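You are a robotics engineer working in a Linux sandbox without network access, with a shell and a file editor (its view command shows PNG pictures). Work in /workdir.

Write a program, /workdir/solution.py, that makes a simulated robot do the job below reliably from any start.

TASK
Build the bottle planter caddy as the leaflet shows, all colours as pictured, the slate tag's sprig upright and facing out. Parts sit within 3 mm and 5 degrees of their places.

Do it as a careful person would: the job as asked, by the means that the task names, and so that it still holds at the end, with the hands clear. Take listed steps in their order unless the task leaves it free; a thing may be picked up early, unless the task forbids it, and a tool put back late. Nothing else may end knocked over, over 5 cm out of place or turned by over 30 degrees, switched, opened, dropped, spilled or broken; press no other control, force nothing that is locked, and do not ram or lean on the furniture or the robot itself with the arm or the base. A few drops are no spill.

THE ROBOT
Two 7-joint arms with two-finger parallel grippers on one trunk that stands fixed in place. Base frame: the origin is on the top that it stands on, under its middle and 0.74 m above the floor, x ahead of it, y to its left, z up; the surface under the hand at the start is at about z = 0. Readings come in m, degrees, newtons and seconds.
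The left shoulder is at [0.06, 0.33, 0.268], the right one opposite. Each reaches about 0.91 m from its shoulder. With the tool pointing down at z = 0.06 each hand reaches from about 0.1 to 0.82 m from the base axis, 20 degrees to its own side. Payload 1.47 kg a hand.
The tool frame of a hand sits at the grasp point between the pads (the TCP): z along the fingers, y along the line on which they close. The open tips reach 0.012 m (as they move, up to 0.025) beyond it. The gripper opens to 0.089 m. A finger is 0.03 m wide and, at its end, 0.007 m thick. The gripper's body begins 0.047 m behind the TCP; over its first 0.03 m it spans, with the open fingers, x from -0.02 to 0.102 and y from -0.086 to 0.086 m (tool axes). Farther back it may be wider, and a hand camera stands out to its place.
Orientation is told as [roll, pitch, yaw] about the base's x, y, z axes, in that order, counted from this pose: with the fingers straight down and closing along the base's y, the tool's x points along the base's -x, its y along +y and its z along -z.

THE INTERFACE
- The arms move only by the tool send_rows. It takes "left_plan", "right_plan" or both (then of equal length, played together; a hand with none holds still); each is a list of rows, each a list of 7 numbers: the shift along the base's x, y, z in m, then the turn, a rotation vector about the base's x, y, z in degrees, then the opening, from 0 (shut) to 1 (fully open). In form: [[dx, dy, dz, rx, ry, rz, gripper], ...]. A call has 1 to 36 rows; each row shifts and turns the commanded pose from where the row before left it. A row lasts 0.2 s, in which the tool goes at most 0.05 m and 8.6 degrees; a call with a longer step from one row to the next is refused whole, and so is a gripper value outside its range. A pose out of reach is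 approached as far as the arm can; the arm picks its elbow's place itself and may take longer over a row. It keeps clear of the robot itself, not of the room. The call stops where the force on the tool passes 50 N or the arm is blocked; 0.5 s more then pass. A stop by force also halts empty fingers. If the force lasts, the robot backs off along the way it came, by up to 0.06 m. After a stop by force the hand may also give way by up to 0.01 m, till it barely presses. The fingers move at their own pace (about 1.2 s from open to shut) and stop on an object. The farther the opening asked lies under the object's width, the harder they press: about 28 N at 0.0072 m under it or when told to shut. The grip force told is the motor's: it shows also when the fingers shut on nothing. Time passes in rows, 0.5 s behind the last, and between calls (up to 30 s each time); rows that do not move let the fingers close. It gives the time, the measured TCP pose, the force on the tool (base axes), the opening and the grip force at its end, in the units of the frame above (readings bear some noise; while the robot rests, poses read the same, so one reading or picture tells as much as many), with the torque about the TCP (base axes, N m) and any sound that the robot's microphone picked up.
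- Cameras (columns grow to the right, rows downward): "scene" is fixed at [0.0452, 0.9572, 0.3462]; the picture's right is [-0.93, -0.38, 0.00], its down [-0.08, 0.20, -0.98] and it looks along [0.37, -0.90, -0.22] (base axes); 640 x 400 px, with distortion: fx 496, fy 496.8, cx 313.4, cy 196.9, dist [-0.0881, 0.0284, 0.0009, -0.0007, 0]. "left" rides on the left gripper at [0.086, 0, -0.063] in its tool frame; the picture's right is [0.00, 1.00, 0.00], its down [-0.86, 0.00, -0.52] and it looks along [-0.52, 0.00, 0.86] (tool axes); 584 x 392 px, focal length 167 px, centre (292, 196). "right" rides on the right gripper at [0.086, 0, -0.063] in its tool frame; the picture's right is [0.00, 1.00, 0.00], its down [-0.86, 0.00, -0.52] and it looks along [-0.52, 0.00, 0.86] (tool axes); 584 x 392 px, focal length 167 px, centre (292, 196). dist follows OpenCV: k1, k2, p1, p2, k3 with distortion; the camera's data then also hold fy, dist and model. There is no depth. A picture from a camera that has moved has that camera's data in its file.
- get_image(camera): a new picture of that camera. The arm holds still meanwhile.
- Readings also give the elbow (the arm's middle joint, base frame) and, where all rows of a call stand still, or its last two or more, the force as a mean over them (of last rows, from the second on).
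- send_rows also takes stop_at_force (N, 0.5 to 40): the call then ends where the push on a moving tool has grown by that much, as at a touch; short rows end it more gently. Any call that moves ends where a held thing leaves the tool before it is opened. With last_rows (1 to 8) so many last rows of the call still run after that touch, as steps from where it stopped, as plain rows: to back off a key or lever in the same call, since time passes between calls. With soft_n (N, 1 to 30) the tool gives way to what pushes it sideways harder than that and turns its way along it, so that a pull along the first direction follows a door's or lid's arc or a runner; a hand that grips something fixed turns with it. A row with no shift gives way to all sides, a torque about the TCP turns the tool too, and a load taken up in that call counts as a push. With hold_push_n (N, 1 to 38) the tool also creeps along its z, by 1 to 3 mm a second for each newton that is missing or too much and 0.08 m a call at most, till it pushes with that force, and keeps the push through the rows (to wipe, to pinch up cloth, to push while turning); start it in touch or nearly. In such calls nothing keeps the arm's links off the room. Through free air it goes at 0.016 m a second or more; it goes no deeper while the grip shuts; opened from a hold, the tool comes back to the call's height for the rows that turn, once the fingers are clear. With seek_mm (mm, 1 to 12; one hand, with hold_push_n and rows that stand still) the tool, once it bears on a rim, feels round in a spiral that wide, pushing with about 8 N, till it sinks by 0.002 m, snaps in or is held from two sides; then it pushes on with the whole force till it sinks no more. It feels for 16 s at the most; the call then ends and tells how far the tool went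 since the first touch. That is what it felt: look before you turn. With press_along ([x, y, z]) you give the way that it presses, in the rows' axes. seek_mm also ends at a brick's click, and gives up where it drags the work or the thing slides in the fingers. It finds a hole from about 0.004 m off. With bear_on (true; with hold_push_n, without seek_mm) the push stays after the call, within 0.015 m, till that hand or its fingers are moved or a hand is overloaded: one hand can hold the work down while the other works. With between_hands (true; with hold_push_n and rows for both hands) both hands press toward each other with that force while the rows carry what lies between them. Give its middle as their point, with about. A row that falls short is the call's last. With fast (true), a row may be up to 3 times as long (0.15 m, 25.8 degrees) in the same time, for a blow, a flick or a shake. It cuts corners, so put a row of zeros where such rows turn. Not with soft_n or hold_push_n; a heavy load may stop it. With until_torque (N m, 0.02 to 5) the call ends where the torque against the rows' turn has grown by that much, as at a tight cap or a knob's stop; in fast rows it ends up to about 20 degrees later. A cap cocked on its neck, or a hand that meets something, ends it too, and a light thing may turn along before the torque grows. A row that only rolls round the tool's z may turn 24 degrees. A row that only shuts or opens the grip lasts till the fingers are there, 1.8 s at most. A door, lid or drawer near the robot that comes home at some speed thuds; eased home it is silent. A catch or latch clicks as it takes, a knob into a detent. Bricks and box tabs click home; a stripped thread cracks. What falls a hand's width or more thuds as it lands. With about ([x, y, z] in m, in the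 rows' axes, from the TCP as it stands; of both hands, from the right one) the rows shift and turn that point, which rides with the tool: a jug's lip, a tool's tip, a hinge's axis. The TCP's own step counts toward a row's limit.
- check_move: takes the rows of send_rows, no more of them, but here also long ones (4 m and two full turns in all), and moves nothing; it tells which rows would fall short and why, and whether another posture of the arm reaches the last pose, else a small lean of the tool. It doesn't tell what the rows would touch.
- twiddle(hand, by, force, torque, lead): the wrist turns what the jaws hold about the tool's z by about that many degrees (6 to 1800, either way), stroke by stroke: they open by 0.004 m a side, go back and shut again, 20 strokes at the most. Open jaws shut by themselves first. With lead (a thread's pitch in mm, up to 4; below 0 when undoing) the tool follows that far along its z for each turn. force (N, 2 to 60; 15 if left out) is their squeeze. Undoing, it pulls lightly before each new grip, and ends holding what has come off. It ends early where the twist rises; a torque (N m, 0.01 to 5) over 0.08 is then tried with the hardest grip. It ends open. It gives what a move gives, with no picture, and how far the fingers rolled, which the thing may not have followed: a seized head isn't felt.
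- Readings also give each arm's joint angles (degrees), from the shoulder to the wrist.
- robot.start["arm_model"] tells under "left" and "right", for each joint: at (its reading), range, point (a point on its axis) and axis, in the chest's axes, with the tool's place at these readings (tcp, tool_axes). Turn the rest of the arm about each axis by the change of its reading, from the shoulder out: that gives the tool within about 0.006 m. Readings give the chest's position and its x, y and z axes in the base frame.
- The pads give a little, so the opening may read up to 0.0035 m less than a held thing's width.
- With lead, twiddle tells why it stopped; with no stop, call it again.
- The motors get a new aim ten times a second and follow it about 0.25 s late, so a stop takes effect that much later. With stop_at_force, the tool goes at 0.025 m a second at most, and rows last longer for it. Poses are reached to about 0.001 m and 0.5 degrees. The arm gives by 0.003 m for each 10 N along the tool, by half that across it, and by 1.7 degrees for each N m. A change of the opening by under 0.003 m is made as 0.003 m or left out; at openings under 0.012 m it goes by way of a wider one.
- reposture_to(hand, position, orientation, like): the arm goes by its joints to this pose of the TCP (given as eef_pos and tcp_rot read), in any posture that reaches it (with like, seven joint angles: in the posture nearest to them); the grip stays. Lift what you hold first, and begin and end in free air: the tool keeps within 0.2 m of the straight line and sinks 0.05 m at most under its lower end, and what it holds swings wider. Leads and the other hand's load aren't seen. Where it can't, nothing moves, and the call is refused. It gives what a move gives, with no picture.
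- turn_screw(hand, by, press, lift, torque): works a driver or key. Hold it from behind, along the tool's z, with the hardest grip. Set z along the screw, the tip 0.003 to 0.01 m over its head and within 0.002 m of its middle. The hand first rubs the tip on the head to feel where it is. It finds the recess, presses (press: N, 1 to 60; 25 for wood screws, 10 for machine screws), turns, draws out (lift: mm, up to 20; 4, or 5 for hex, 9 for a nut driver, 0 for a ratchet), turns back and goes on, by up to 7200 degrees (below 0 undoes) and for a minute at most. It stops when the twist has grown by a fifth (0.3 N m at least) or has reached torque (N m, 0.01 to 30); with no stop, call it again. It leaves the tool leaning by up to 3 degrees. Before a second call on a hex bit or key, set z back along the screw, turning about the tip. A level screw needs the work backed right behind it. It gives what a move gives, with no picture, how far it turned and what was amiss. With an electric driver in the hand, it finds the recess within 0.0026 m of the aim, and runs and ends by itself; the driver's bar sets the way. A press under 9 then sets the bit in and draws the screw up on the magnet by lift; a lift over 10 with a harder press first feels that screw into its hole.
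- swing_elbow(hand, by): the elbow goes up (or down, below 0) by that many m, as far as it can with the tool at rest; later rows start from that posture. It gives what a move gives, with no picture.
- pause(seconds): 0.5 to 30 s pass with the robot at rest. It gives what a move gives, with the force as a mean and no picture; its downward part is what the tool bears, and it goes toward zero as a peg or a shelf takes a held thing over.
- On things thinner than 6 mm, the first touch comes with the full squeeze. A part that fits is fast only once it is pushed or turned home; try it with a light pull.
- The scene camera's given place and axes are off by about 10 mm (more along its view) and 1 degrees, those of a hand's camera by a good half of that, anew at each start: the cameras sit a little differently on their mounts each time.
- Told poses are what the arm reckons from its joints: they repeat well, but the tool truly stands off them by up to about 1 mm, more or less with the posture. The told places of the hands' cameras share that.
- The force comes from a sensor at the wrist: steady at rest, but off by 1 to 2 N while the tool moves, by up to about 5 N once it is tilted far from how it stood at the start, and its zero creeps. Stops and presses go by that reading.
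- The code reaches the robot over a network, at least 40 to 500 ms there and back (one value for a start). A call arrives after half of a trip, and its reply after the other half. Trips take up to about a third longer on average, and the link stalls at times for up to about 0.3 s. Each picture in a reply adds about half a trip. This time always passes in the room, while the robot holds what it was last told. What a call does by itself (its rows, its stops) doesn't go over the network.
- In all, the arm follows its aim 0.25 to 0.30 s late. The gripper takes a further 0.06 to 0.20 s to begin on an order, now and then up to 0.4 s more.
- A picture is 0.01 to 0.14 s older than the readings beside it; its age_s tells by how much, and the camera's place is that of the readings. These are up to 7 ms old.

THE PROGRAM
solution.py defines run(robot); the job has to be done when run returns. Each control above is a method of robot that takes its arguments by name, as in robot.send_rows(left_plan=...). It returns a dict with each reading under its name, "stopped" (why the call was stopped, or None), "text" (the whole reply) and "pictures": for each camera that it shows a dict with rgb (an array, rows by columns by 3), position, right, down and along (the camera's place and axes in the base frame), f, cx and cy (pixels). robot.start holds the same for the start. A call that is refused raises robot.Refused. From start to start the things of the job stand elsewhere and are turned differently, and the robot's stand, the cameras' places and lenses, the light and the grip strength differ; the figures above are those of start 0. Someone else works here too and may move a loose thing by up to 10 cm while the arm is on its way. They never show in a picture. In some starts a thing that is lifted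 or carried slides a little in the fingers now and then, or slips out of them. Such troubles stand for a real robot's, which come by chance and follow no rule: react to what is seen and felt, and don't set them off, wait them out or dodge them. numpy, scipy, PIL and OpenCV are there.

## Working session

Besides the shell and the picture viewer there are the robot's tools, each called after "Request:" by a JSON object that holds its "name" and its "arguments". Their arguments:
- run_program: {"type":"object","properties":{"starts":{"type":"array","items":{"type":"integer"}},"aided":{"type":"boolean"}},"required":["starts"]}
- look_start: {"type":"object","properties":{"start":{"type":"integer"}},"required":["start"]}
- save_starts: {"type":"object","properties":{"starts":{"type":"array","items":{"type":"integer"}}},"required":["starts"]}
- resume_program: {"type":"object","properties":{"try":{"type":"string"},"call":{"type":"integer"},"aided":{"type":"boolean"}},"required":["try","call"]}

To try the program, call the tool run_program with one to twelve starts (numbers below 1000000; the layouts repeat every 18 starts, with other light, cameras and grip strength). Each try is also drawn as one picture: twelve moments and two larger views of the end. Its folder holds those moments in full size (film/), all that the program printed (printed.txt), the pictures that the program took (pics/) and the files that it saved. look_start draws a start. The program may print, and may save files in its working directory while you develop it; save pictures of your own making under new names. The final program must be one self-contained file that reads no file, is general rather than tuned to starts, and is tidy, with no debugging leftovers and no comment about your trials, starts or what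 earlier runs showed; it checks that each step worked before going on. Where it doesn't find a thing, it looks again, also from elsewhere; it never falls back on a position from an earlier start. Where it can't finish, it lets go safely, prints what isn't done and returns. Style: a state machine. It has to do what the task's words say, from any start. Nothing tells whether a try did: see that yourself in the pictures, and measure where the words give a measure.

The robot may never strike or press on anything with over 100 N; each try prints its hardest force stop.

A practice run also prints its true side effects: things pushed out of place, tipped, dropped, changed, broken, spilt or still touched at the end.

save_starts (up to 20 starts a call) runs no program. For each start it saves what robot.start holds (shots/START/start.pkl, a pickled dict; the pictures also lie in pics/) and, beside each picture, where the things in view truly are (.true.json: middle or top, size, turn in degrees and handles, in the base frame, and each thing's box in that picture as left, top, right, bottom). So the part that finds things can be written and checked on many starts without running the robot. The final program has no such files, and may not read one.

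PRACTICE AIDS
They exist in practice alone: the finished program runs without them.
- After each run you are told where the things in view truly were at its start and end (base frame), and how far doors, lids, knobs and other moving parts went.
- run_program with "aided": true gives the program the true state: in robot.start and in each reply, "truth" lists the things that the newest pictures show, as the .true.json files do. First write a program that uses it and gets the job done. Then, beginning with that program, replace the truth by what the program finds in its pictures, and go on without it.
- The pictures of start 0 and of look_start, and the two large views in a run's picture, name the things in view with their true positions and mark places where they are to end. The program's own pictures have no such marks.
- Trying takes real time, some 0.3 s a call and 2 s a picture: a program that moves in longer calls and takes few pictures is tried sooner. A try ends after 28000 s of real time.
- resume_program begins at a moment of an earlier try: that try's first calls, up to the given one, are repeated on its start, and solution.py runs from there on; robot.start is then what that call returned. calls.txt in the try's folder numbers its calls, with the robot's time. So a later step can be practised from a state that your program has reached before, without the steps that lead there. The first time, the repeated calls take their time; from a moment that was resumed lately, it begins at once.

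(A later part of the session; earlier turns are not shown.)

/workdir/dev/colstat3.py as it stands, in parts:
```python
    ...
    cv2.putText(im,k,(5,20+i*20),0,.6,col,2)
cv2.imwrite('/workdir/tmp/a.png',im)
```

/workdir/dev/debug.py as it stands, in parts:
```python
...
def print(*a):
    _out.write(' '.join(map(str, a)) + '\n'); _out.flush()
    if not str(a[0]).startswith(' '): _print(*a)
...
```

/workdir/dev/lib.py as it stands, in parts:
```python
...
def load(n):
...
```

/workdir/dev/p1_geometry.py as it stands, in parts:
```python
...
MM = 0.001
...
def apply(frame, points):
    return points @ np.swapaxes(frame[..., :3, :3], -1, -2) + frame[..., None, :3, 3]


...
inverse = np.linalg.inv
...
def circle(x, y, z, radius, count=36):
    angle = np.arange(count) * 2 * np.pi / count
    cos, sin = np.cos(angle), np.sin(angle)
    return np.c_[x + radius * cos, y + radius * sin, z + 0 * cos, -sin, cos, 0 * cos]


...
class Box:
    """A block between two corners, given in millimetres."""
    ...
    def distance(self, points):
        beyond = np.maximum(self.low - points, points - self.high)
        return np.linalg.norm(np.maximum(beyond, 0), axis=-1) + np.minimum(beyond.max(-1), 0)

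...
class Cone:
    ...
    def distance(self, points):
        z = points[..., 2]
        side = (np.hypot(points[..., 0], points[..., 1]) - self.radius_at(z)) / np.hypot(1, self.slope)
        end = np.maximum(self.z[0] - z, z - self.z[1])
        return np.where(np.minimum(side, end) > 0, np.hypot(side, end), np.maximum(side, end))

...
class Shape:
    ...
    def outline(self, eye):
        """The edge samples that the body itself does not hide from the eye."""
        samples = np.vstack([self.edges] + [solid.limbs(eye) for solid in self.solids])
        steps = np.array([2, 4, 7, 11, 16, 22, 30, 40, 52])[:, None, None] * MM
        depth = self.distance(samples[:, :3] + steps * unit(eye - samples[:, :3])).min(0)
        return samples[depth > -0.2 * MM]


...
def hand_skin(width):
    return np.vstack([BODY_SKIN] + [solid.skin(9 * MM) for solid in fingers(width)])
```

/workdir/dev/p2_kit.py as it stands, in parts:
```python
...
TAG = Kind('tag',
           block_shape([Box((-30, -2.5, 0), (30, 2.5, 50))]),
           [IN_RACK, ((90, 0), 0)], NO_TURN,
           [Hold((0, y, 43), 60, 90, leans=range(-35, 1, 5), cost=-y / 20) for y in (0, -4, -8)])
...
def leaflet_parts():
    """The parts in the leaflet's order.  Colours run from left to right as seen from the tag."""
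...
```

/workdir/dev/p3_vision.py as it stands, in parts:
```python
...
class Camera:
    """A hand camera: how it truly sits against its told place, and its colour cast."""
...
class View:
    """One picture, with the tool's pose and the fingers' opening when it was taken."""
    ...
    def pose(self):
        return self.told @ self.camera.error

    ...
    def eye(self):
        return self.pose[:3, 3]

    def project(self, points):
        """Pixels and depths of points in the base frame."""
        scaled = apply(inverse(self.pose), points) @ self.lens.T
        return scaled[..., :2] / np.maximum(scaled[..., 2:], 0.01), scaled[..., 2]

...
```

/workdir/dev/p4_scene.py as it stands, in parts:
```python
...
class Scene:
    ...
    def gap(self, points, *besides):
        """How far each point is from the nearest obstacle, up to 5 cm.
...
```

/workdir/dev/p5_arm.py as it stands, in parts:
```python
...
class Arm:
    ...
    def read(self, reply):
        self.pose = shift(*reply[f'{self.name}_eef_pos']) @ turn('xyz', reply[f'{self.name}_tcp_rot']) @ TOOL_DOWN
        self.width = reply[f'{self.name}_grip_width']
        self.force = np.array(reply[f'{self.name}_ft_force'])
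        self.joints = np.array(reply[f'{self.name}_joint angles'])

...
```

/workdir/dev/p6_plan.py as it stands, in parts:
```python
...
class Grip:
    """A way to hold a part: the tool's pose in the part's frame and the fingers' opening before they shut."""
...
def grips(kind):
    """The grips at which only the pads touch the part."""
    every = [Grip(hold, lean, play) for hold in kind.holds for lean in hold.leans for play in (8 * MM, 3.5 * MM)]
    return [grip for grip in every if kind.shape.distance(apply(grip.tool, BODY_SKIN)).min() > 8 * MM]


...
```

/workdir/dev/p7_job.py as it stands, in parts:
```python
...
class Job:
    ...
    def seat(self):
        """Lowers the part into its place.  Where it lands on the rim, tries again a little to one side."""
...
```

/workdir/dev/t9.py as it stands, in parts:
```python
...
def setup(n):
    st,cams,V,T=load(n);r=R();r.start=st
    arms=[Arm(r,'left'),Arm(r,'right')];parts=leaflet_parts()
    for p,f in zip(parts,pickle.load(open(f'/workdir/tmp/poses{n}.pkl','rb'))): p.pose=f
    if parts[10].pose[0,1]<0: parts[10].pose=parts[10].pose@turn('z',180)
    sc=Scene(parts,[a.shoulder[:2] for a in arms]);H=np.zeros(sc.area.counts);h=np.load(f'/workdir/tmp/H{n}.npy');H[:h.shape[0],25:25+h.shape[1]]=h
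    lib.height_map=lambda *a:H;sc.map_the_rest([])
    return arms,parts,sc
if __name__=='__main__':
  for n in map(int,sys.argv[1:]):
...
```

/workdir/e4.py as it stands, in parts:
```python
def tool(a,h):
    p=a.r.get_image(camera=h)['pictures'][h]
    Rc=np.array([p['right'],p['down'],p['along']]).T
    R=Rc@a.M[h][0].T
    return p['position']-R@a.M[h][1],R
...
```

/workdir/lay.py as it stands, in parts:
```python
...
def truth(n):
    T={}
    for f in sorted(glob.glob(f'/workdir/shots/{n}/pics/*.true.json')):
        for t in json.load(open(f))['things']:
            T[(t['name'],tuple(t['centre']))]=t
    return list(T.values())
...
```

View /workdir/runs/011_start1/film.png

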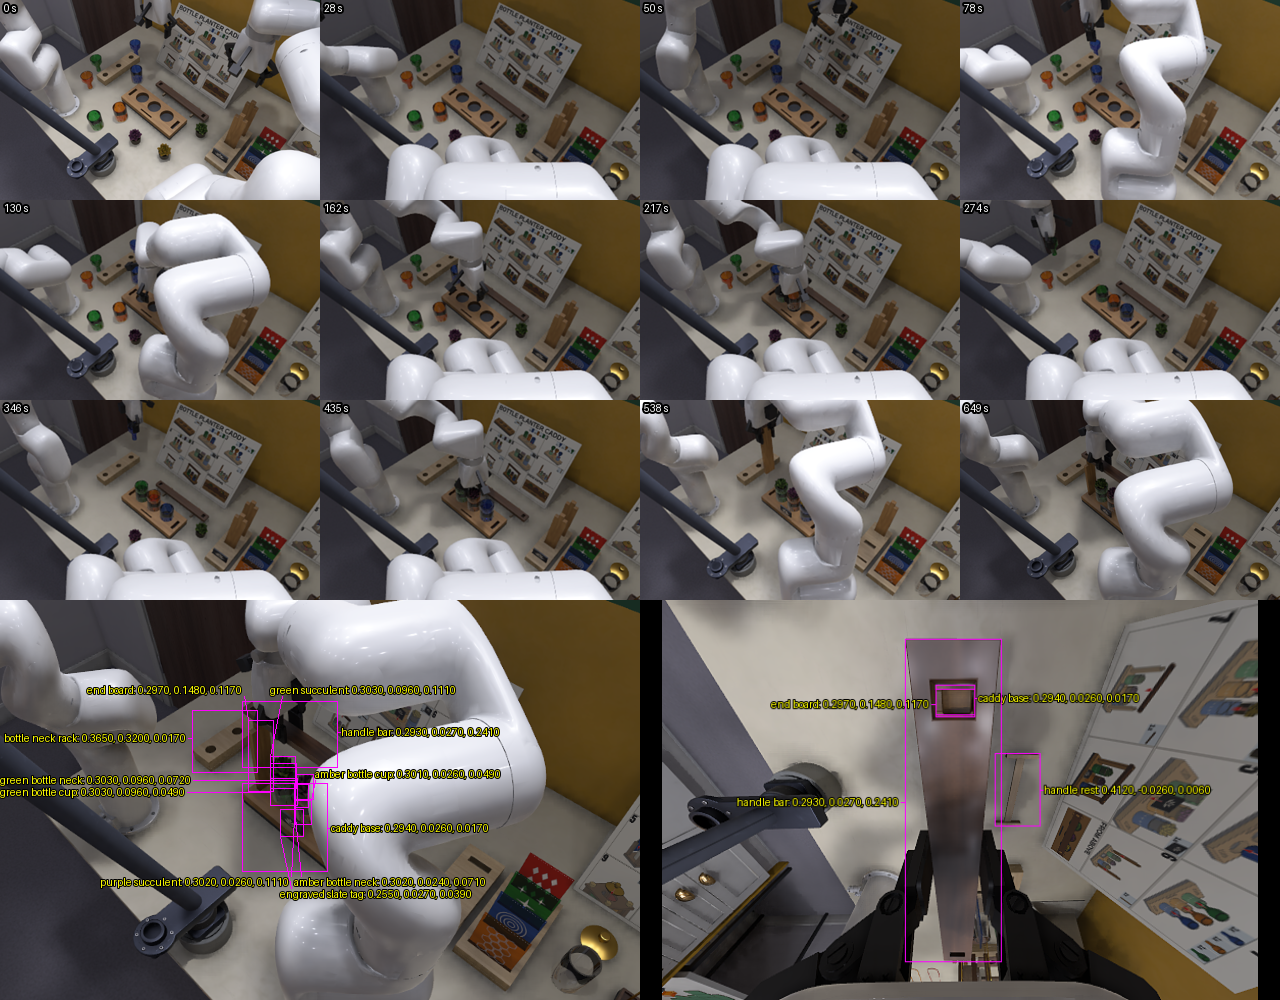

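```bash
cd /workdir; awk '/\[plan\] amber neck/,/\[plan\] blue neck/' runs/011_start1/log.txt | cut -c1-190; awk '/\[plan\] slate tag/,/\[plan\] right end/' runs/011_start1/log.txt | cut -c1-190
```

```text
 [plan] amber neck t296 real276
    #191 check every row is in reac
  option left 2.5 open 0.07 [[144.0, 3.0, 78.0, 167.0, 5.0, 20.0], [392.0, -52.0, 113.0, 161.0, 7.0, 19.0]]
 [approach] amber neck t296 real277
    #192 t301 l n14 d[-98.5 240.7   0. ] r[18.  13.2 90.4] g89 -> p[204.3 337.4 164.1] w89.0 F[-0.5 -0.6 -0.4] j[ -1 -48   3 164  -1  84  -9] 
    #193 t302 l n2 d[ -0.    0.1 -42.5] r[ 0.  -0.  -0.1] g89 -> p[204.6 338.4 121.7] w89.0 F[-0.5 -0.3 -0.4] j[ -1 -43   3 169  -1  74  -8] 
    #194 view 55
  seen amber neck 0.59 0.53 [0.4 0.  0.3]
 [grip] amber neck t302 real280
    #195 t303 l n3 d[  0.1  -0.8 -10. ] r[-0.1 -0.1  0.1] g70 -> p[204.6 336.7 111.6] w69.4 F[-0.6 -0.2 -0.4] j[ -1 -42   3 170  -1  72  -8] 
    #196 t306 l n9 d[  0.1   1.  -32.9] r[-0.1 -0.   0.1] g70 F5 -> p[204.5 338.2  78. ] w69.4 F[-0.5 -0.6 -0.3] j[ -1 -36   3 173  -1  62  -8] 
    #197 t307 l n1 d[0. 0. 0.] r[-0.  0. -0.] g42 -> p[204.4 338.2  78. ] w52.8 F[-0.6 -0.6 -0.1] j[ -1 -36   3 174  -1  62  -8] 
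    #198 t310 l n11 d[  0.    0.  100.6] r[ 0.  0. -0.] g42 -> p[204.3 337.9 178.4] w52.8 F[-0.4 -0.4 -1.2] j[ -1 -49   2 162  -1  87  -9] 
 [carry] amber neck t310 real285
    #199 check every row is in reac
    #200 t311 l n2 d[-0.   0.  40.2] r[-0.  0. -0.] g42 -> p[204.5 337.9 218.8] w52.8 F[-0.3 -0.6 -1.1] j[ -1 -50   2 156  -1  94  -9] 
    #201 t314 l n12 d[  98.5 -314.8   -0.2] r[ -0.6  -0.1 -61.7] g42 -> p[302.8  22.8 218.3] w52.8 F[ 0.4 -0.2 -2.1] j[ 24   1  30 115  -6  82 -14] 
    #202 t315 l n2 d[  0.2   0.3 -39.7] r[-0.1  0.1  0.4] g42 -> p[303.2  23.9 179. ] w52.8 F[ 0.1 -0.3 -1.8] j[ 24   3  30 119  -7  76 -12] 
    #203 view 56
  held amber neck 0.59 [-2.1 -0.2  0.4  0.1 -0.5 -0. ]
  base 0.77 [-0.2  0.2  0.1 -0.   0.   0. ]
 [seat] amber neck t315 real291
    #204 t316 l n1 d[-0. -2. -2.] r[-0.5  0.  -0.1] g42 -> p[303.7  21.7 176.3] w52.8 F[ 0.1 -0.2 -1.9] j[ 24   3  30 119  -6  75 -13] 
    #205 t317 l n2 d[-0.5  0.2 -6.3] r[ 0.2 -0.1 -0.1] g42 F4 -> p[302.1  21.5 170.5] w52.8 F[ 0.1 -0.2 -1.7] j[ 24   4  30 120  -7  74 -12] 
    #206 view 57
  held amber neck 0.56 [ 0.6 -0.3  0.1  0.1  0.1 -0. ]
  base 0.8 [ 0.1 -0.4  0.   0.   0.   0. ]
    #207 t318 l n1 d[ 0.9  0.3 -4.2] r[ 0.2  0.  -0.1] g42 -> p[303.4  22.2 165.9] w52.8 F[ 0.1 -0.3 -1.7] j[ 24   4  30 120  -7  73 -12] 
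    #208 t319 l n1 d[-0.4 -0.4  0.4] r[ 0.2  0.  -0.1] g42 -> p[303.   22.4 166.9] w52.8 F[ 0.1 -0.1 -1.6] j[ 24   5  30 120  -7  74 -12] 
    #209 t320 l n1 d[ 0.  -0.6 -0.6] r[-0.2 -0.4  0.4] g42 -> p[303.   20.5 166.6] w52.8 F[ 0.2  0.  -1.7] j[ 25   5  30 120  -7  74 -11] 
    #210 t321 l n1 d[ 0.   1.3 -0.3] r[-0.2  0.4 -0.1] g42 -> p[303.5  22.3 165.4] w52.8 F[ 0.2 -0.1 -1.6] j[ 24   4  30 121  -7  73 -12] 
    #211 t329 l n36 d[ -0.5  -0.5 -53.6] r[ 0.2  0.  -0.1] g42 F4 -> p[303.3  22.2 111.9] w52.8 F[ 0.1 -0.3 -1.6] j[ 25  10  29 124 -10  66  -9] 
    #212 t330 l n1 d[-0.  -0.  -1.5] r[ 0.  0. -0.] g42 F4 -> p[303.2  22.2 110.5] w52.8 F[-0.2 -0.1 -1.4] j[ 25  10  29 124 -10  66  -9] 
 [release] amber neck t330 real304
    #213 t331 l n1 d[0. 0. 0.] r[0. 0. 0.] g63 -> p[303.2  22.2 110.4] w62.4 F[ 0.  -0.2 -0.9] j[ 25  10  29 124 -10  66  -9] 
    #214 t333 l n6 d[ 0.   0.  58.2] r[0. 0. 0.] g63 -> p[303.   22.4 168.6] w62.4 F[ 0.1 -0.2 -1.2] j[ 24   4  30 120  -7  74 -12] 
    #215 view 58
  check amber neck (np.float64(0.00289893815879394), np.float64(2.7589484464054768)) 0.6597572
 [choose] amber neck t333 real307
 [plan] blue neck t333 real307
 [plan] slate tag t470 real420
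    #318 check left hand would fall(row 6: the arm would meet the other arm; short by 0.036 m and 0.0 degrees; another posture of the arm reaches the last pose)
    #319 check every row is in reac
  option left 9.1 open 0.076 [[667.0, -70.0, 66.0, 71.0, 23.0, -8.0], [353.0, -59.0, 67.0, 58.0, 21.0, -13.0]]
 [approach] slate tag t470 real421
    #320 t475 l n18 d[ -14.5 -255.7    0. ] r[  26.2  -22.  -115.2] g89 -> p[ 285.2 -297.5  193. ] w89.0 F[-0.3 -0.4 -1.2] j[ 54  43  37  71 -50  76 -82] 
    #321 t476 l n2 d[ -0.4  -0.8 -75.7] r[-0.4 -0.   0.3] g89 -> p[ 284.3 -298.4  118.1] w89.0 F[-0.2 -0.4 -1.1] j[ 54  46  34  77 -53  67 -76] 
    #322 view 75
  seen slate tag 0.28 0.46 [-0.7 -1.3  0.4]
  seen left end board 0.64 0.4 [ 0.4  0.9 -0. ]
  seen right end board 0.0 0.38 [0. 0. 0.]
 [grip] slate tag t476 real426
    #323 t478 l n3 d[ -0.2  -1.2 -10. ] r[ 0.3 -0.  -0.6] g76 -> p[ 283.5 -299.5  107.9] w75.5 F[-0.5 -0.3 -1. ] j[ 54  47  34  77 -54  67 -75] 
    #324 t481 l n11 d[  0.6   0.  -41.1] r[ 0.   0.3 -0.1] g76 F5 -> p[ 284.9 -299.9   67.2] w75.5 F[-0.5 -0.7 -1. ] j[ 55  51  32  77 -56  64 -73] 
    #325 t482 l n1 d[-0.8  0.4 -0.4] r[-0.3 -0.  -0.1] g76 -> p[ 283.9 -299.5   67.2] w75.5 F[-0.6 -0.8 -0.6] j[ 54  51  32  78 -56  63 -74] 
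    #326 t482 l n1 d[ 0.2  0.  -0.4] r[ 0.1 -0.3  0.4] g76 -> p[ 284.  -299.4   66.8] w75.5 F[-0.4 -0.3 -1. ] j[ 55  51  32  78 -56  63 -73] 
    #327 t484 l n1 d[0. 0. 0.] r[ 0. -0. -0.] g48 -> p[ 284.  -299.3   66.7] w60.2 F[-0.4 -0.5 -0.6] j[ 55  51  32  78 -56  63 -73] 
    #328 t486 l n9 d[ 0.   0.  86.4] r[-0. -0.  0.] g48 -> p[ 284.7 -298.9  153.4] w60.2 F[-0.4 -0.6 -1.4] j[ 54  44  35  75 -51  71 -78] 
 [carry] slate tag t486 real432
    #329 check every row is in reac
    #330 t487 l n2 d[-0.  0. 40.] r[-0.  0.  0.] g48 -> p[ 284.3 -299.2  193. ] w60.2 F[-0.9 -0.4 -1.6] j[ 55  42  35  72 -49  75 -81] 
    #331 t491 l n13 d[-42.6 326.7   0.4] r[-0.1 -0.6 -1.1] g48 -> p[242.1  27.9 193.5] w60.2 F[-0.4 -0.5 -1.3] j[  39  -31   30  153  -10   44 -106] 
    #332 t492 l n2 d[ -0.4  -0.4 -40.6] r[-0.  -0.2 -0.4] g48 -> p[240.5  27.4 152.5] w60.2 F[-0.6 -0.3 -1.3] j[  36  -27   34  157  -14   36 -101] 
    #333 view 76
  held slate tag 0.6 [ 1.3 -0.1  1.7  0.1  0.9 -0. ]
  base 0.91 [ 0.3  0.2 -0.2  0.  -0.  -0.1]
 [seat] slate tag t492 real439
    #334 t493 l n1 d[ 1.   0.5 -2. ] r[ 0.1 -0.9  0.4] g48 -> p[242.   28.1 150.3] w60.2 F[-0.6 -0.4 -1.4] j[ 35 -26  35 157 -15  35 -99] 
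    #335 t496 l n11 d[ -0.5  -0.2 -54. ] r[ 0.1 -0.2 -0.1] g48 F4 -> p[242.   27.8  97.3] w60.2 F[-0.4 -0.4 -1.3] j[ 23 -18  46 159 -26  25 -88] 
    #336 view 77
  held slate tag 0.89 [-0.4  0.   0.9 -0.  -0.9  0. ]
  base 0.89 [ 0.1 -0.   0.1  0.  -0.   0.1]
    #337 t497 l n1 d[-0.2  0.  -4. ] r[-0.2  1.2 -0. ] g48 -> p[242.7  27.4  93.2] w60.2 F[-0.5 -0.4 -1.4] j[ 22 -17  46 159 -26  24 -88] 
    #338 t498 l n1 d[-0.9  0.4  0.1] r[ 0.2  0.1 -0. ] g48 -> p[240.8  27.7  93. ] w60.2 F[-0.6 -0.3 -1.3] j[ 23 -17  46 160 -26  24 -88] 
    #339 t499 l n1 d[1.  0.1 0.3] r[ 0.1  0.1 -0.1] g48 -> p[241.7  28.3  93.8] w60.2 F[-0.3 -0.6 -1.5] j[ 23 -17  45 159 -25  25 -89] 
    #340 t499 l n1 d[ 0.1 -0.5 -0.5] r[-0.2 -0.2  0. ] g48 -> p[242.4  27.8  92.8] w60.2 F[-0.5 -0.3 -1.3] j[ 22 -17  46 160 -26  24 -88] 
    #341 t504 l n18 d[ -0.6   0.  -25.5] r[0.1 0.1 0. ] g48 F4 -> p[242.6  27.2  69. ] w60.2 F[-0.1 -0.8 -0.6] j[ 13 -12  54 159 -38  21 -78] stopped in row 18 (left hand): the force on the 
 [release] slate tag t504 real450
    #342 t505 l n1 d[0. 0. 0.] r[-0.  0.  0.] g69 -> p[242.6  27.3  68.9] w68.8 F[-0.5 -0.2 -0.8] j[ 13 -12  54 159 -38  21 -78] 
    #343 t507 l n7 d[ 0.   0.  69.8] r[0. 0. 0.] g69 -> p[242.2  27.2 138.7] w68.8 F[-0.3 -0.1 -0.8] j[ 33 -24  37 158 -15  33 -99] 
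    #344 view 78
  check slate tag (np.float64(0.0021880240524776128), np.float64(5.274624632988735)) 0.68499005
 [choose] slate tag t507 real453
 [plan] left end board t507 real453
    #345 t510 l n7 d[ -0.   -0.  241.3] r[-0. -0.  0.] g89 -> p[241.9  27.6 380.4] w89.0 F[-0.4  0.1 -0.8] j[  40  -36   23  127   -8   74 -118] 
    #346 t518 l n36 d[-94.8 582.6  -0.4] r[-33.2  -7.8 243.6] g89 -> p[147.  609.8 380.2] w89.0 F[-0.5 -0.6 -0.6] j[-48 -36 -15 122 -10  92   5] 
    #347 t519 l n2 d[-36.7   5.5  -0. ] r[-0.9 -1.  13.6] g89 -> p[110.4 615.5 380.3] w89.0 F[-0.7 -0.8 -0.4] j[-52 -37 -17 122 -10  93  13] 
    #348 check every row is in reac
  option right 1.1 open 0.06 [[308.0, 5.0, 191.0, 175.0, 0.0, 0.0], [534.0, 64.0, 192.0, 205.0, 0.0, 0.0]]
 [approach] left end board t519 real461
    #349 t522 r n12 d[257.6 314.1   0. ] r[ 0.4  0.1 80.2] g89 -> p[ 367.1 -300.1  380.4] w89.0 F[0.2 0.2 1.1] j[ 17 -31  -8 120  -4  91   9] 
    #350 t524 r n4 d[  -0.    -0.8 -124.4] r[ 0.1 -0.2 -0.1] g89 -> p[ 367.1 -301.4  255.1] w89.0 F[-0.1  0.   0.4] j[ 15 -33  -9 142  -4  71   9] 
    #351 view 79
  seen left end board 0.63 0.4 [-2.1  1.3 -0.7]
  seen right end board 0.39 0.38 [ 2.4  0.5 -0. ]
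 [grip] left end board t524 real464
    #352 t525 r n3 d[ -1.2   1.8 -10. ] r[-0.3  0.4  0.3] g60 -> p[ 366.  -299.7  246.2] w60.2 F[0.3 0.1 0.9] j[ 15 -33  -8 143  -4  69  10] 
    #353 t528 r n14 d[ -0.1   0.2 -55.9] r[-0.   0.2  0.3] g60 F5 -> p[ 366.  -299.8  189.9] w60.2 F[0.3 0.  0.9] j[ 15 -30  -9 150  -5  59   9] 
    #354 t530 r n1 d[0. 0. 0.] r[-0. -0. -0.] g32 -> p[ 366.  -299.8  189.9] w44.2 F[0.3 0.1 1. ] j[ 15 -30  -9 150  -5  59   9] 
    #355 t532 r n9 d[ 0.   0.  87.8] r[-0. -0. -0.] g32 -> p[ 365.4 -299.5  278.5] w44.2 F[0.4 0.4 0. ] j[ 16 -33  -9 138  -4  75  10] 
 [carry] left end board t532 real469
    #356 check every row is in reac
    #357 t534 r n3 d[ 0.  0. 60.] r[-0. -0. -0.] g32 -> p[ 365.6 -299.5  338.1] w44.2 F[ 0.3  0.  -0.1] j[ 16 -33  -8 128  -4  85   9] 
    #358 t538 r n17 d[-69.5 448.3   0.4] r[ 0.4 -0.6 88.5] g32 -> p[296.4 149.3 337.9] w44.2 F[0.2 0.1 0.1] j[ 47  12  18  84  -4  84 -22] 
    #359 t539 r n3 d[ -0.3  -0.5 -60.2] r[ 0.3  0.1 -0. ] g32 -> p[296.  147.8 278.3] w44.2 F[0.3 0.2 0.2] j[ 46  11  18  95  -3  73 -23] 
    #360 view 80
  held left end board 0.77 [ 1.4 -0.2  1.8  0.1  1.  -0. ]
  base 0.8 [0.9 0.5 0.  0.  0.  0. ]
 [seat] left end board t539 real475
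    #361 t540 r n1 d[ 0.9  3.1 -2. ] r[-1.2 -0.1 -0. ] g32 -> p[296.9 151.9 276.8] w44.2 F[ 0.1  0.3 -0.1] j[ 47  12  18  93  -4  75 -22] 
    #362 t543 r n12 d[ -0.   -1.  -55.8] r[-0.1  0.2 -0. ] g32 F4 -> p[296.8 150.2 220.8] w44.2 F[-0.1  0.  -0.3] j[ 47  14  18 101  -5  66 -21] 
    #363 view 81
  held left end board 0.76 [ 0.   0.2 -0.  -0.   0.2 -0. ]
  base 0.74 [ 0.1 -0.1  0.   0.   0.   0. ]
    #364 t544 r n1 d[ 0.   1.1 -3.8] r[-0.1  0.2  0. ] g32 -> p[297.2 151.8 217.7] w44.2 F[ 0.   0.5 -0.3] j[ 47  14  18 100  -5  66 -21] 
    #365 t548 r n18 d[ -0.4  -0.5 -26.7] r[ 0.2 -0.2  0. ] g32 F4 -> p[296.7 151.  192.3] w44.2 F[-0.7 -0.5  3.5] j[ 50  15  15 103  -5  62 -21] 
 [release] left end board t548 real483
    #366 t549 r n1 d[0. 0. 0.] r[ 0. -0. -0.] g53 -> p[297.2 150.9 190.5] w53.1 F[0.3 0.2 0.8] j[ 50  15  15 103  -5  61 -21] 
    #367 t552 r n9 d[ 0.   0.  80.6] r[ 0. -0. -0.] g53 -> p[297.  151.  271.4] w53.1 F[0.  0.3 0.5] j[ 49  12  16  94  -4  74 -22] 
    #368 view 82
  check left end board (np.float64(0.0020753271273186956), np.float64(1.2416947898028452)) 0.784622
 [choose] left end board t552 real485
 [plan] right end board t552 real485
```

```bash
cd /workdir; grep -v '^    #' runs/011_start7/log.txt | grep -v 'choose\|\[grip\|\[approach\|\[carry\|\[seat\|\[release' | cut -c1-170 | awk 'NR<20 || /option|check|tag/'; awk '/\[plan\] slate tag/,0' runs/011_start7/log.txt | cut -c1-250 | head -30
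```

```text
 [survey] base t0 real0
  cams [array([-4.2, -0.2,  1.5,  0.1,  0.7, -0.2]), array([ 0.1,  5.7, -1.3, -0. ,  0.4, -0.1])]
  found base [310.1 210.1  17.6] 0.56
  found green cup [172.  197.9  33.4] 0.25
  found amber cup [366.7 405.1  34.5] 0.16
  found blue cup [264.4 443.2  34.9] 0.32
  found green neck [250.4 631.6  39.5] 0.44
  found amber neck [527.1 509.   40.4] 0.49
  found blue neck [181.2 384.2  39.7] 0.55
  found green succulent [441.6   1.1  30.1] 0.33
  found purple succulent [ 537.  -119.6   31.4] 0.39
  found yellow succulent [343.5   5.5  30.6] 0.37
  found slate tag [295.  -98.8  35.7] 0.34
  found left end board [365.2 -98.8 115.5] 0.46
  found right end board [434.4 -99.5 115.4] 0.39
  found handle [445.6 200.1  19.6] 0.66
 [lay_base] base t91 real107
  cams [array([-4.1, -0.3,  1.7,  0. ,  0.7, -0.2]), array([ 1.3,  4.2, -2.3, -0.2,  0.3, -0.2])]
 [plan] green cup t165 real151
  option left 1.0 open 0.07 [[177.0, -49.0, 62.0, 39.0, -13.0, 16.0], [266.0, -10.0, 78.0, 40.0, -13.0, 15.0]]
  check green cup (np.float64(0.0009963279450186625), np.float64(0.7882948007826419)) 0.7471981
  option left 0.2 open 0.07 [[316.0, 14.0, 63.0, 56.0, -0.0, 0.0], [285.0, -25.0, 78.0, 105.0, -0.0, 0.0]]
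  check amber cup (np.float64(0.0008863313419643655), np.float64(0.4405592896631839)) 0.64996725
  option left 0.4 open 0.07 [[235.0, 29.0, 64.0, 131.0, 7.0, 7.0], [322.0, -37.0, 78.0, 127.0, 8.0, 6.0]]
  check blue cup (np.float64(0.0015854384842759143), np.float64(0.08038841282301468)) 0.6227784
  option left 0.6 open 0.07 [[357.0, 58.0, 80.0, 122.0, 0.0, 0.0], [264.0, -11.0, 115.0, 121.0, -0.0, 0.0]]
  check green neck (np.float64(0.0029642047086315664), np.float64(0.13683179802274953)) 0.9248533
  option left 0.7 open 0.07 [[500.0, 21.0, 80.0, 129.0, -0.0, 0.0], [285.0, -25.0, 114.0, 125.0, -0.0, 0.0]]
  check amber neck (np.float64(0.0029534134686327665), np.float64(1.6025562748064515)) 0.9090805
  option left 2.7 open 0.07 [[137.0, 24.0, 79.0, 166.0, 5.0, 20.0], [325.0, -37.0, 114.0, 147.0, 11.0, 17.0]]
  check blue neck (np.float64(0.0028355454245170366), np.float64(1.525763495988261)) 0.7385962
  option left 1.3 open 0.066 [[504.0, -41.0, 61.0, 161.0, 0.0, -0.0], [263.0, -11.0, 143.0, 161.0, -0.0, 0.0]]
  seen slate tag 0.0 0.34 [0. 0. 0.]
  check green succulent (np.float64(0.0), np.float64(8.537736462515939e-07)) 0.0
  option left 1.3 open 0.066 [[656.0, -43.0, 62.0, 153.0, 0.0, 0.0], [285.0, -25.0, 144.0, 145.0, -0.0, 0.0]]
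  check purple succulent (np.float64(0.0), np.float64(0.0)) 0.0
  option left 1.3 open 0.066 [[431.0, -49.0, 61.0, 119.0, -0.0, -0.0], [321.0, -36.0, 143.0, 116.0, -0.0, 0.0]]
  seen slate tag 0.37 0.34 [-1.7 -0.9 -0.3]
  check yellow succulent (np.float64(0.0), np.float64(0.0)) 0.0
 [plan] slate tag t484 real429
slate tag: no way to fetch it and set it down
 [recover] slate tag t492 real456
 [plan] slate tag t499 real457
slate tag: no way to fetch it and set it down
 [recover] slate tag t499 real476
 [plan] slate tag t504 real476
slate tag: no way to fetch it and set it down
 [recover] slate tag t504 real492
 [plan] slate tag t510 real492
slate tag: no way to fetch it and set it down
 [recover] slate tag t510 real510
 [finish] slate tag t518 real510
Not done: slate tag, left end board, right end board, handle.
 [plan] slate tag t484 real429
    #333 t486 l n5 d[  0.   -0.  185.4] r[-0.  0. -0.] g89 -> p[318.1 139.9 380.7] w88.8 F[0.5 0.9 0.5] j[ 30 -29   3 119   2  89 -66] 
    #334 t492 l n26 d[-207.7  475.9   -0.7] r[  0.5   0.8 180.1] g89 -> p[110.2 616.4 379.6] w88.8 F[0.  0.7 0.7] j[-37 -41 -26 122 -17  95  20] 
    #335 check right hand would fal(row 15: the arm would meet the other arm; short by 0.029 m and 0.0 degrees; no clear posture reaches the last pose from here; it does with the tool turned by [0.0, 15.0, 0.0] degrees about the base a
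    #336 check right hand would fal(row 15: the arm would meet the other arm; short by 0.006 m and 0.0 degrees; no clear posture reaches the last pose from here; it does with the tool turned by [-10.0, 11.0, -4.0] degrees about the bas
    #337 check right hand would fal(row 15: the arm would meet the other arm; short by 0.048 m and 0.0 degrees; no clear posture reaches the last pose from here; it does with the tool turned by [-17.0, 21.0, -12.0] degrees about the ba
    #338 check right hand would fal(row 15: the arm would meet the other arm; short by 0.006 m and 0.0 degrees; no clear posture reaches the last pose from here; it does with the tool turned by [-10.0, 11.0, -4.0] degrees about the bas
    #339 check right hand would fal(row 15: the arm would meet the other arm; short by 0.048 m and 0.0 degrees; no clear posture reaches the last pose from here; it does with the tool turned by [-17.0, 21.0, -12.0] degrees about the ba
    #340 check right hand would fal(row 15: the arm would meet the other arm; short by 0.006 m and 0.0 degrees; no clear posture reaches the last pose from here; it does with the tool turned by [-10.0, 11.0, -4.0] degrees about the bas
    #341 check right hand would fal(row 15: the arm would meet the other arm; short by 0.048 m and 0.0 degrees; no clear posture reaches the last pose from here; it does with the tool turned by [-17.0, 21.0, -12.0] degrees about the ba
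    #342 check right hand would fal(row 15: the arm would meet the other arm; short by 0.006 m and 0.0 degrees; no clear posture reaches the last pose from here; it does with the tool turned by [-10.0, 11.0, -4.0] degrees about the bas
    #343 check right hand would fal(row 15: the arm would meet the other arm; short by 0.048 m and 0.0 degrees; no clear posture reaches the last pose from here; it does with the tool turned by [-17.0, 21.0, -12.0] degrees about the ba
    #344 check right hand would fal(row 15: the arm would meet the other arm; short by 0.006 m and 0.0 degrees; no clear posture reaches the last pose from here; it does with the tool turned by [-10.0, 11.0, -4.0] degrees about the bas
    #345 check right hand would fal(row 15: the arm would meet the other arm; short by 0.048 m and 0.0 degrees; no clear posture reaches the last pose from here; it does with the tool turned by [-17.0, 21.0, -12.0] degrees about the ba
    #346 check right hand would fal(row 15: the arm would meet the other arm; short by 0.006 m and 0.0 degrees; no clear posture reaches the last pose from here; it does with the tool turned by [-10.0, 11.0, -4.0] degrees about the bas
slate tag: no way to fetch it and set it down
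 [recover] slate tag t492 real456
    #347 t499 r n2 d[ 0.  0. 10.] r[0. 0. 0.] g89 -> p[ 110.9 -616.7  390. ] w88.8 F[-0.1  0.1  0.6] j[-11 -51 -36 118 -28 104  36] 
 [choose] slate tag t499 real457
 [plan] slate tag t499 real457
    #348 check right hand would fal(row 15: the arm would meet the other arm; short by 0.048 m and 0.0 degrees; no clear posture reaches the last pose from here; it does with the tool turned by [-17.0, 21.0, -12.0] degrees about the ba
    #349 check right hand would fal(row 15: the arm would meet the other arm; short by 0.006 m and 0.0 degrees; no clear posture reaches the last pose from here; it does with the tool turned by [-10.0, 11.0, -4.0] degrees about the bas
    #350 check right hand would fal(row 15: the arm would meet the other arm; short by 0.048 m and 0.0 degrees; no clear posture reaches the last pose from here; it does with the tool turned by [-17.0, 21.0, -12.0] degrees about the ba
    #351 check right hand would fal(row 15: the arm would meet the other arm; short by 0.006 m and 0.0 degrees; no clear posture reaches the last pose from here; it does with the tool turned by [-10.0, 11.0, -4.0] degrees about the bas
    #352 check right hand would fal(row 15: the arm would meet the other arm; short by 0.048 m and 0.0 degrees; no clear posture reaches the last pose from here; it does with the tool turned by [-17.0, 21.0, -12.0] degrees about the ba
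    #353 check right hand would fal(row 15: the arm would meet the other arm; short by 0.006 m and 0.0 degrees; no clear posture reaches the last pose from here; it does with the tool turned by [-10.0, 11.0, -4.0] degrees about the bas
    #354 check right hand would fal(row 15: the arm would meet the other arm; short by 0.048 m and 0.0 degrees; no clear posture reaches the last pose from here; it does with the tool turned by [-17.0, 21.0, -12.0] degrees about the ba
    #355 check right hand would fal(row 15: the arm would meet the other arm; short by 0.006 m and 0.0 degrees; no clear posture reaches the last pose from here; it does with the tool turned by [-10.0, 11.0, -4.0] degrees about the bas
    #356 check right hand would fal(row 15: the arm would meet the other arm; short by 0.048 m and 0.0 degrees; no clear posture reaches the last pose from here; it does with the tool turned by [-17.0, 21.0, -12.0] degrees about the ba
    #357 check right hand would fal(row 15: the arm would meet the other arm; short by 0.006 m and 0.0 degrees; no clear posture reaches the last pose from here; it does with the tool turned by [-10.0, 11.0, -4.0] degrees about the bas
```

```bash
cd /workdir/dev; cat lib.py t9.py t10.py | head -90; cat > showlog.py <<'EOF'
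"""showlog.py RUN cols scale idx... : montage of logged views with the believed poses drawn"""
import sys,pickle,cv2,numpy as np,glob
exec(''.join(open(f).read() for f in sorted(glob.glob('/workdir/dev/p[0-9]_*.py'))))
def load_log(run): return pickle.load(open(glob.glob(f'/workdir/runs/{run}*/log.pkl')[0],'rb'))
def mkview(d,cam=None):
    if cam is None:
        cam=Camera();cam.error=d['error'].copy();cam.cast=d['cast']
    rgb=cv2.imdecode(d['jpg'],1);t=d['told']
    return View(cam,dict(rgb=rgb,position=t[:3,3],right=t[:3,0],down=t[:3,1],along=t[:3,2],f=d['lens'][0,0],cx=d['lens'][0,2]+.5,cy=d['lens'][1,2]+.5),d['tool'],d['width'])
def mkparts(d):
    parts=leaflet_parts()
    for p,T,s,m in zip(parts,d['poses'],d['seated'],d['merits']): p.pose,p.seated,p.merit=T,s,m
    return parts
def picture(d,scale,marks=True,v=None,parts=None):
    v=v or mkview(d);im=cv2.resize(np.uint8(255*(v.rgb/255.)**0.75),None,fx=scale,fy=scale,interpolation=cv2.INTER_CUBIC)
    for p in (parts or mkparts(d)) if marks else ():
        if p.pose is None: continue
        s=p.shape.outline(apply(inverse(p.pose),v.eye[None])[0]);px,z=v.project(apply(p.pose,s[:,:3]))
        for q in (px[z>.02]+.5)*scale-.5: cv2.circle(im,tuple(np.int32(np.rint(q))),0 if scale<1.5 else 1,(0,255,255),-1)
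    return im
def montage(ims,cols):
    ims=list(ims)
    while len(ims)%cols: ims.append(ims[0]*0)
    cv2.imwrite('/workdir/tmp/a.png',np.vstack([np.hstack(ims[i:i+cols]) for i in range(0,len(ims),cols)])[...,::-1])
if __name__=='__main__':
    L=load_log(sys.argv[1]);ims=[]
    for a in sys.argv[4:]:
        d=L['views'][int(a.rstrip('n'))];im=picture(d,float(sys.argv[3]),not a.endswith('n'));cv2.putText(im,f"{a} {d['state']}",(4,14),0,.5,(255,0,0),1);ims.append(im)
    montage(ims,int(sys.argv[2]))
EOF
python3 showlog.py 011_start1 2 1.1 75n 76 77 78
```

```text
"""offline helpers"""
import glob,pickle,time,sys,os
D=os.path.dirname(os.path.abspath(__file__))
for f in sorted(glob.glob(D+'/p[0-9]_*.py')): exec(compile(open(f).read(),f,'exec'))
np.set_printoptions(precision=2,suppress=True,linewidth=170)
def load(n):
    f=sorted(glob.glob(f'/workdir/runs/00[89]_start{n}/survey.pkl')+glob.glob(f'/workdir/runs/010_start{n}/survey.pkl'))[-1]
    st,L=pickle.load(open(f,'rb'));T={}
    for h,p,l,t in L:
        for x in t or []:
            if 'size' in x and 'centre' in x: T[(x['name'],tuple(x['centre']))]=x
    cams={h:Camera() for h in('left','right')}
    V=[View(cams[h],p,shift(*l[h+'_eef_pos'])@turn('xyz',l[h+'_tcp_rot'])@TOOL_DOWN,l[h+'_grip_width']) for h,p,l,t in L]
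    return st,cams,V,list(T.values())
def truth_of(T,part):
    w=part.name.split();k={'base':'caddy base','cup':w[0]+' bottle cup','neck':w[0]+' bottle neck','succulent':part.name,'tag':'engraved slate tag','board':'end board','handle':'handle bar'}[w[-1]]
    return [t for t in T if t['name']==k]
def draw(view,items,sc=2):
    im=cv2.resize(view.rgb,None,fx=sc,fy=sc,interpolation=cv2.INTER_CUBIC)
    for shape,frame in items:
        s=shape.outline(apply(inverse(frame),view.eye[None])[0]);u,d=view.project(apply(frame,s[:,:3]))
        for p in u[d>.02]: cv2.circle(im,(int((p[0]+.5)*sc),int((p[1]+.5)*sc)),1 if sc>2 else 0,(255,0,255),-1)
    return im
def save(ims,cols,name='a'):
    ims=list(ims)
    while len(ims)%cols: ims.append(ims[0]*0)
    cv2.imwrite(f'/workdir/tmp/{name}.png',np.vstack([np.hstack(ims[i:i+cols]) for i in range(0,len(ims),cols)])[...,::-1])
from lib import *
import lib
class R: pass
def setup(n):
    st,cams,V,T=load(n);r=R();r.start=st
    arms=[Arm(r,'left'),Arm(r,'right')];parts=leaflet_parts()
    for p,f in zip(parts,pickle.load(open(f'/workdir/tmp/poses{n}.pkl','rb'))): p.pose=f
    if parts[10].pose[0,1]<0: parts[10].pose=parts[10].pose@turn('z',180)
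    sc=Scene(parts,[a.shoulder[:2] for a in arms]);H=np.zeros(sc.area.counts);h=np.load(f'/workdir/tmp/H{n}.npy');H[:h.shape[0],25:25+h.shape[1]]=h
    lib.height_map=lambda *a:H;sc.map_the_rest([])
    return arms,parts,sc
if __name__=='__main__':
  for n in map(int,sys.argv[1:]):
    arms,parts,sc=setup(n);out=[];t0=time.time()
    for p in parts[1:]:
        goal=parts[0].pose@p.seat;tr=transfers(sc,arms,p,p.pose,goal)
        if not tr: out.append(p.name+' NONE')
        else:
            t=tr[0];a=t.arm;s=a.stations(np.array([p.pose@t.taken@t.grip.tool,goal@t.placed@t.grip.tool]))
            out.append('%s %s%.1f l%.0f/%.0f s%.0f/%.0f'%(''.join(w[:2] for w in p.name.split()),a.name[0],t.cost,*np.hypot(s[:,4],s[:,5]),*s[:,3]))
            if a is not arms[0]: arms.reverse()
        p.pose=goal
    print(n,'%.0fs'%(time.time()-t0),' | '.join(out),flush=True)
from t9 import *
for a in sys.argv[1:]:
    n,k=map(int,a.split(':'));arms,parts,sc=setup(n);p=parts[k]
    for q in parts[1:k]: q.pose=parts[0].pose@q.seat
    print('==',n,p.name)
    for g in grips(p.kind):
        if g.cost<.4 and k==10: continue
        o=[]
        for T,op in((p.pose@g.tool,g.opening),(parts[0].pose@p.seat@g.tool,g.width+RELEASE_PLAY)):
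            sk=hand_skin(op);P=apply(T,sk);d=sc.gap(P,p);i=d.argmin()
            o.append('%5.1f at tool%s z%.0f %s'%(d[i]*1e3,np.round(sk[i]*1e3),P[i,2]*1e3,np.array([pose_costs(sc,ar,T[None],op,p)[0] for ar in arms])))
        print('%.0f'%angle_between(g.tool[:3,2],-UP),*o,sep=' | ')
```

View /workdir/tmp/a.png

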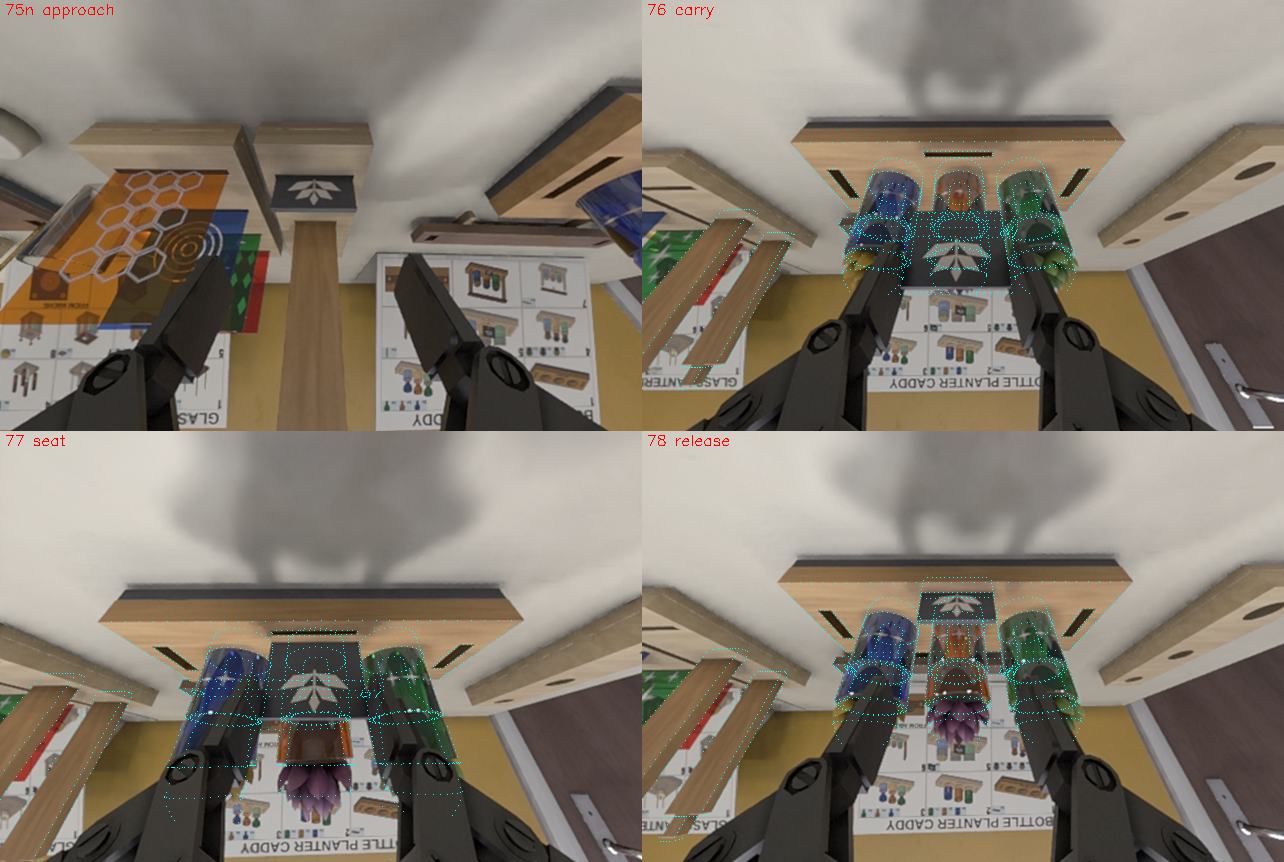

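```bash
cd /workdir/dev; cat > t12.py <<'EOF'
from t9 import *
TR=pickle.load(open('/workdir/tmp/truth.pkl','rb'))
print(type(TR), type(TR[0]))
for x in (TR[7].values() if isinstance(TR[7],dict) else TR[7]): print(x['name'],x.get('centre'),x.get('size'),x.get('turn'), x.get('turn_deg'))
EOF
python3 t12.py | cut -c1-150
```

```text
<class 'dict'> <class 'list'>
caddy base [0.31, 0.21, 0.017] [0.28, 0.104, 0.034] None None
green bottle cup [0.172, 0.197, 0.035] [0.054, 0.054, 0.07] None None
green bottle neck [0.25, 0.632, 0.04] [0.054, 0.054, 0.08] None None
green succulent [0.442, 0.001, 0.031] [0.051, 0.05, 0.062] None None
amber bottle cup [0.366, 0.405, 0.035] [0.054, 0.054, 0.07] None None
amber bottle neck [0.527, 0.509, 0.04] [0.054, 0.054, 0.08] None None
purple succulent [0.537, -0.119, 0.031] [0.051, 0.05, 0.062] None None
blue bottle cup [0.265, 0.443, 0.035] [0.054, 0.054, 0.07] None None
blue bottle neck [0.181, 0.384, 0.04] [0.054, 0.054, 0.08] None None
yellow succulent [0.343, 0.005, 0.031] [0.051, 0.05, 0.062] None None
end board [0.365, -0.1, 0.115] [0.012, 0.044, 0.205] None None
end board [0.435, -0.1, 0.115] [0.012, 0.044, 0.205] None None
handle bar [0.445, 0.2, 0.019] [0.28, 0.032, 0.014] None None
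engraved slate tag [0.295, -0.1, 0.037] [0.06, 0.005, 0.05] None None
grooved post [0.392, -0.62, 0.075] [0.02, 0.02, 0.126] None None
post rack [0.365, -0.62, 0.015] [0.056, 0.216, 0.03] None None
handle rest [0.446, 0.17, 0.006] [0.168, 0.06, 0.012] None None
bottle neck rack [0.313, 0.565, 0.017] [0.06, 0.224, 0.034] None None
planter leaflet [0.614, 0.194, 0.133] [0.42, 0.193, 0.265] None None
red lantern pane [0.442, -0.208, 0.071] [0.083, 0.004, 0.118] None None
green lantern pane [0.392, -0.208, 0.071] [0.083, 0.004, 0.118] None None
frosted chimney [0.36, -0.33, 0.04] [0.054, 0.053, 0.08] None None
lantern base [0.335, -0.47, 0.081] [0.124, 0.124, 0.162] None None
blue lantern pane [0.342, -0.208, 0.071] [0.083, 0.004, 0.118] None None
amber lantern pane [0.292, -0.208, 0.071] [0.083, 0.004, 0.118] None None
lantern leaflet [0.624, -0.47, 0.133] [0.42, 0.193, 0.265] None None
```

```bash
cd /workdir/dev; cat > t12.py <<'EOF'
from t9 import *
TR=pickle.load(open('/workdir/tmp/truth.pkl','rb'))
tg=[g for g in grips(TAG) if g.opening<.07 and abs(g.tool[1,3]-g.tool[1,3])<1]
gs=[(y,l,Grip(h,l,3.5*MM)) for h,y in zip(TAG.holds,(0,-4,-8)) for l in (-5,-10,-15,-20,-25,-30,-35) if y!=-4]
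print(' '*14,' '.join('%d/%d'%(y,l) for y,l,g in gs))
for n in range(18):
    arms,parts,sc=setup(n);p=parts[10]
    for q in parts[1:10]: q.pose=parts[0].pose@q.seat
    panes=[x for x in TR[n] if 'pane' in x['name']]
    tag=[x for x in TR[n] if 'tag' in x['name']][0]
    near=min(panes,key=lambda x:np.linalg.norm(np.subtract(x['centre'],tag['centre']))) if panes else None
    a,b=[],[]
    for y,l,g in gs:
        P=apply(p.pose@g.tool,hand_skin(g.opening))
        tr=min([Box(np.array(x['centre'])*1e3-(2,41.5,59),np.array(x['centre'])*1e3+(2,41.5,59)).distance(P).min() for x in panes]+[.05])
        a.append('%3.0f'%(tr*1e3));b.append('%3.0f'%(1e3*sc.gap(P,*parts).min()))
    print('%2d true %s'%(n,np.int32(1e3*np.subtract(near['centre'],tag['centre'])[:2]) if near else ''),' '.join(a),'\n   map            ',' '.join(b))
print('place',' '.join('%3.0f'%(1e3*min(q.shape.distance(apply(inverse(q.pose)@parts[0].pose@p.seat@g.tool,hand_skin(.069))).min() for q in parts[1:10])) for y,l,g in gs))
print('kit at pick',' '.join('%3.0f'%(1e3*min(q.shape.distance(apply(inverse(q.pose)@p.pose@g.tool,hand_skin(.067))).min() for q in parts[11:13])) for y,l,g in gs))
EOF
python3 t12.py
```

```text
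               0/-5 0/-10 0/-15 0/-20 0/-25 0/-30 0/-35 -8/-5 -8/-10 -8/-15 -8/-20 -8/-25 -8/-30 -8/-35
 0 true [  -3 -107]  -2  -2  -1   3   3   4   7  -1   3   3   4   7  11  14 
   map               8   8   9   9   9  12  15   9   9  10  13  15   8 -20
 1 true [  -3 -107]  -0  -2  -2   0   4   6   7  -2  -0   4   6   7   9  12 
   map              17  16  15  15  14  14  14  17  17  17  17  17  16  -7
 2 true [ -19 -123]   2   2   2   2   2   2   2   2   2   2   2   2   5   9 
   map               3   1   1   0   1   1   0   1   0   1   1   1   3   5
 3 true [  -3 -107]  -0  -2  -2   0   3   3   4  -1  -0   3   3   5   8  12 
   map               0   0   0   0   1   4 -22   0   0   1   4   6  -8 -54
 4 true [   2 -124]   2   2   3   5   9  13  17   3   5   9  13  17  21  25 
   map               5   4   7   9  12  12  12   6   9  12  13  12  12  12
 5 true [  -3 -107]  -2  -1  -0   3   3   5   8  -0   3   3   5   8  12  15 
   map               1   0   0   2   1   2   5   1   2   1   2   6   9  12
 6 true [  -3 -108]  -2  -1  -1   3   4   5   7  -1   3   4   5   8  11  15 
   map               0   0   0   0   2   3   3   0   0   2   3   3   4   4
 7 true [  -3 -107]  -2  -2  -1   3   5   6   8  -2   3   5   6   8  11  15 
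   map               0   0   0   1   2   1   4   0   1   2   1   5   8  12
 8 true [  16 -128]  18  22  26  30  34  37  40  26  30  34  38  41  44  46 
   map              23  22  21  21  20  20  -8  20  20  19  19  18  -2 -26
 9 true [  -3 -107]  -2  -1  -1   3   4   4   7  -2   3   4   4   7  11  14 
   map               2   2   2   2   2   5   8   2   2   2   5   8  11  14
10 true [  -7 -113]  -0  -2  -1  -1  -2  -1  -1  -0  -1  -2  -2  -1   3   7 
   map               7   7   7   7   6   6   6   7   7   7   7   7   7   7
11 true [  -3 -107]  -1  -1  -2   3   4   4   7  -2   2   4   4   7  10  14 
   map               7   8   8   8   9  11  13   8   8   9  12  14  17  17
12 true [  -3 -107]  -2  -2  -1   3   4   5   8  -1   3   4   5   8  11  15 
   map              18  18  18  18  19  20  21  19  20  20  19  19  11 -18
13 true [ -19 -120]  10   3  -1  -1  -2  -2  -0   2  -2  -1  -2  -2  -1  -1 
   map              10   4   0   0   0   0   0   2   0   0   0   0   0   0
14 true [  -3 -107]  -2  -2  -1   4   4   5   8  -1   3   4   5   8  11  15 
   map               0   0   0   2   5   8  11   0   1   5   8  11  13 -16
15 true [ 103 -120]  50  50  50  50  50  50  50  50  50  50  50  50  50  50 
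   map              22  21  20  20  20  20  20  21  20  19  18  17  17  16
16 true [  -3 -108]  -1  -0  -2   2   4   5   7  -2   2   4   5   7  10  14 
   map              14  15  16  17  16  15  14  17  18  19  19  18  17  16
17 true [   9 -122]   5   9  14  18  21  24  26  13  17  21  24  27  30  33 
   map               4   8  12  14  14  14  15  12  14  13  12  11  11  11
place   3   8  12  14  14  14  14   9  13  15  18  20  20  20
kit at pick  34  43  48  48  47  47  47  42  51  56  55  55  55  55
```

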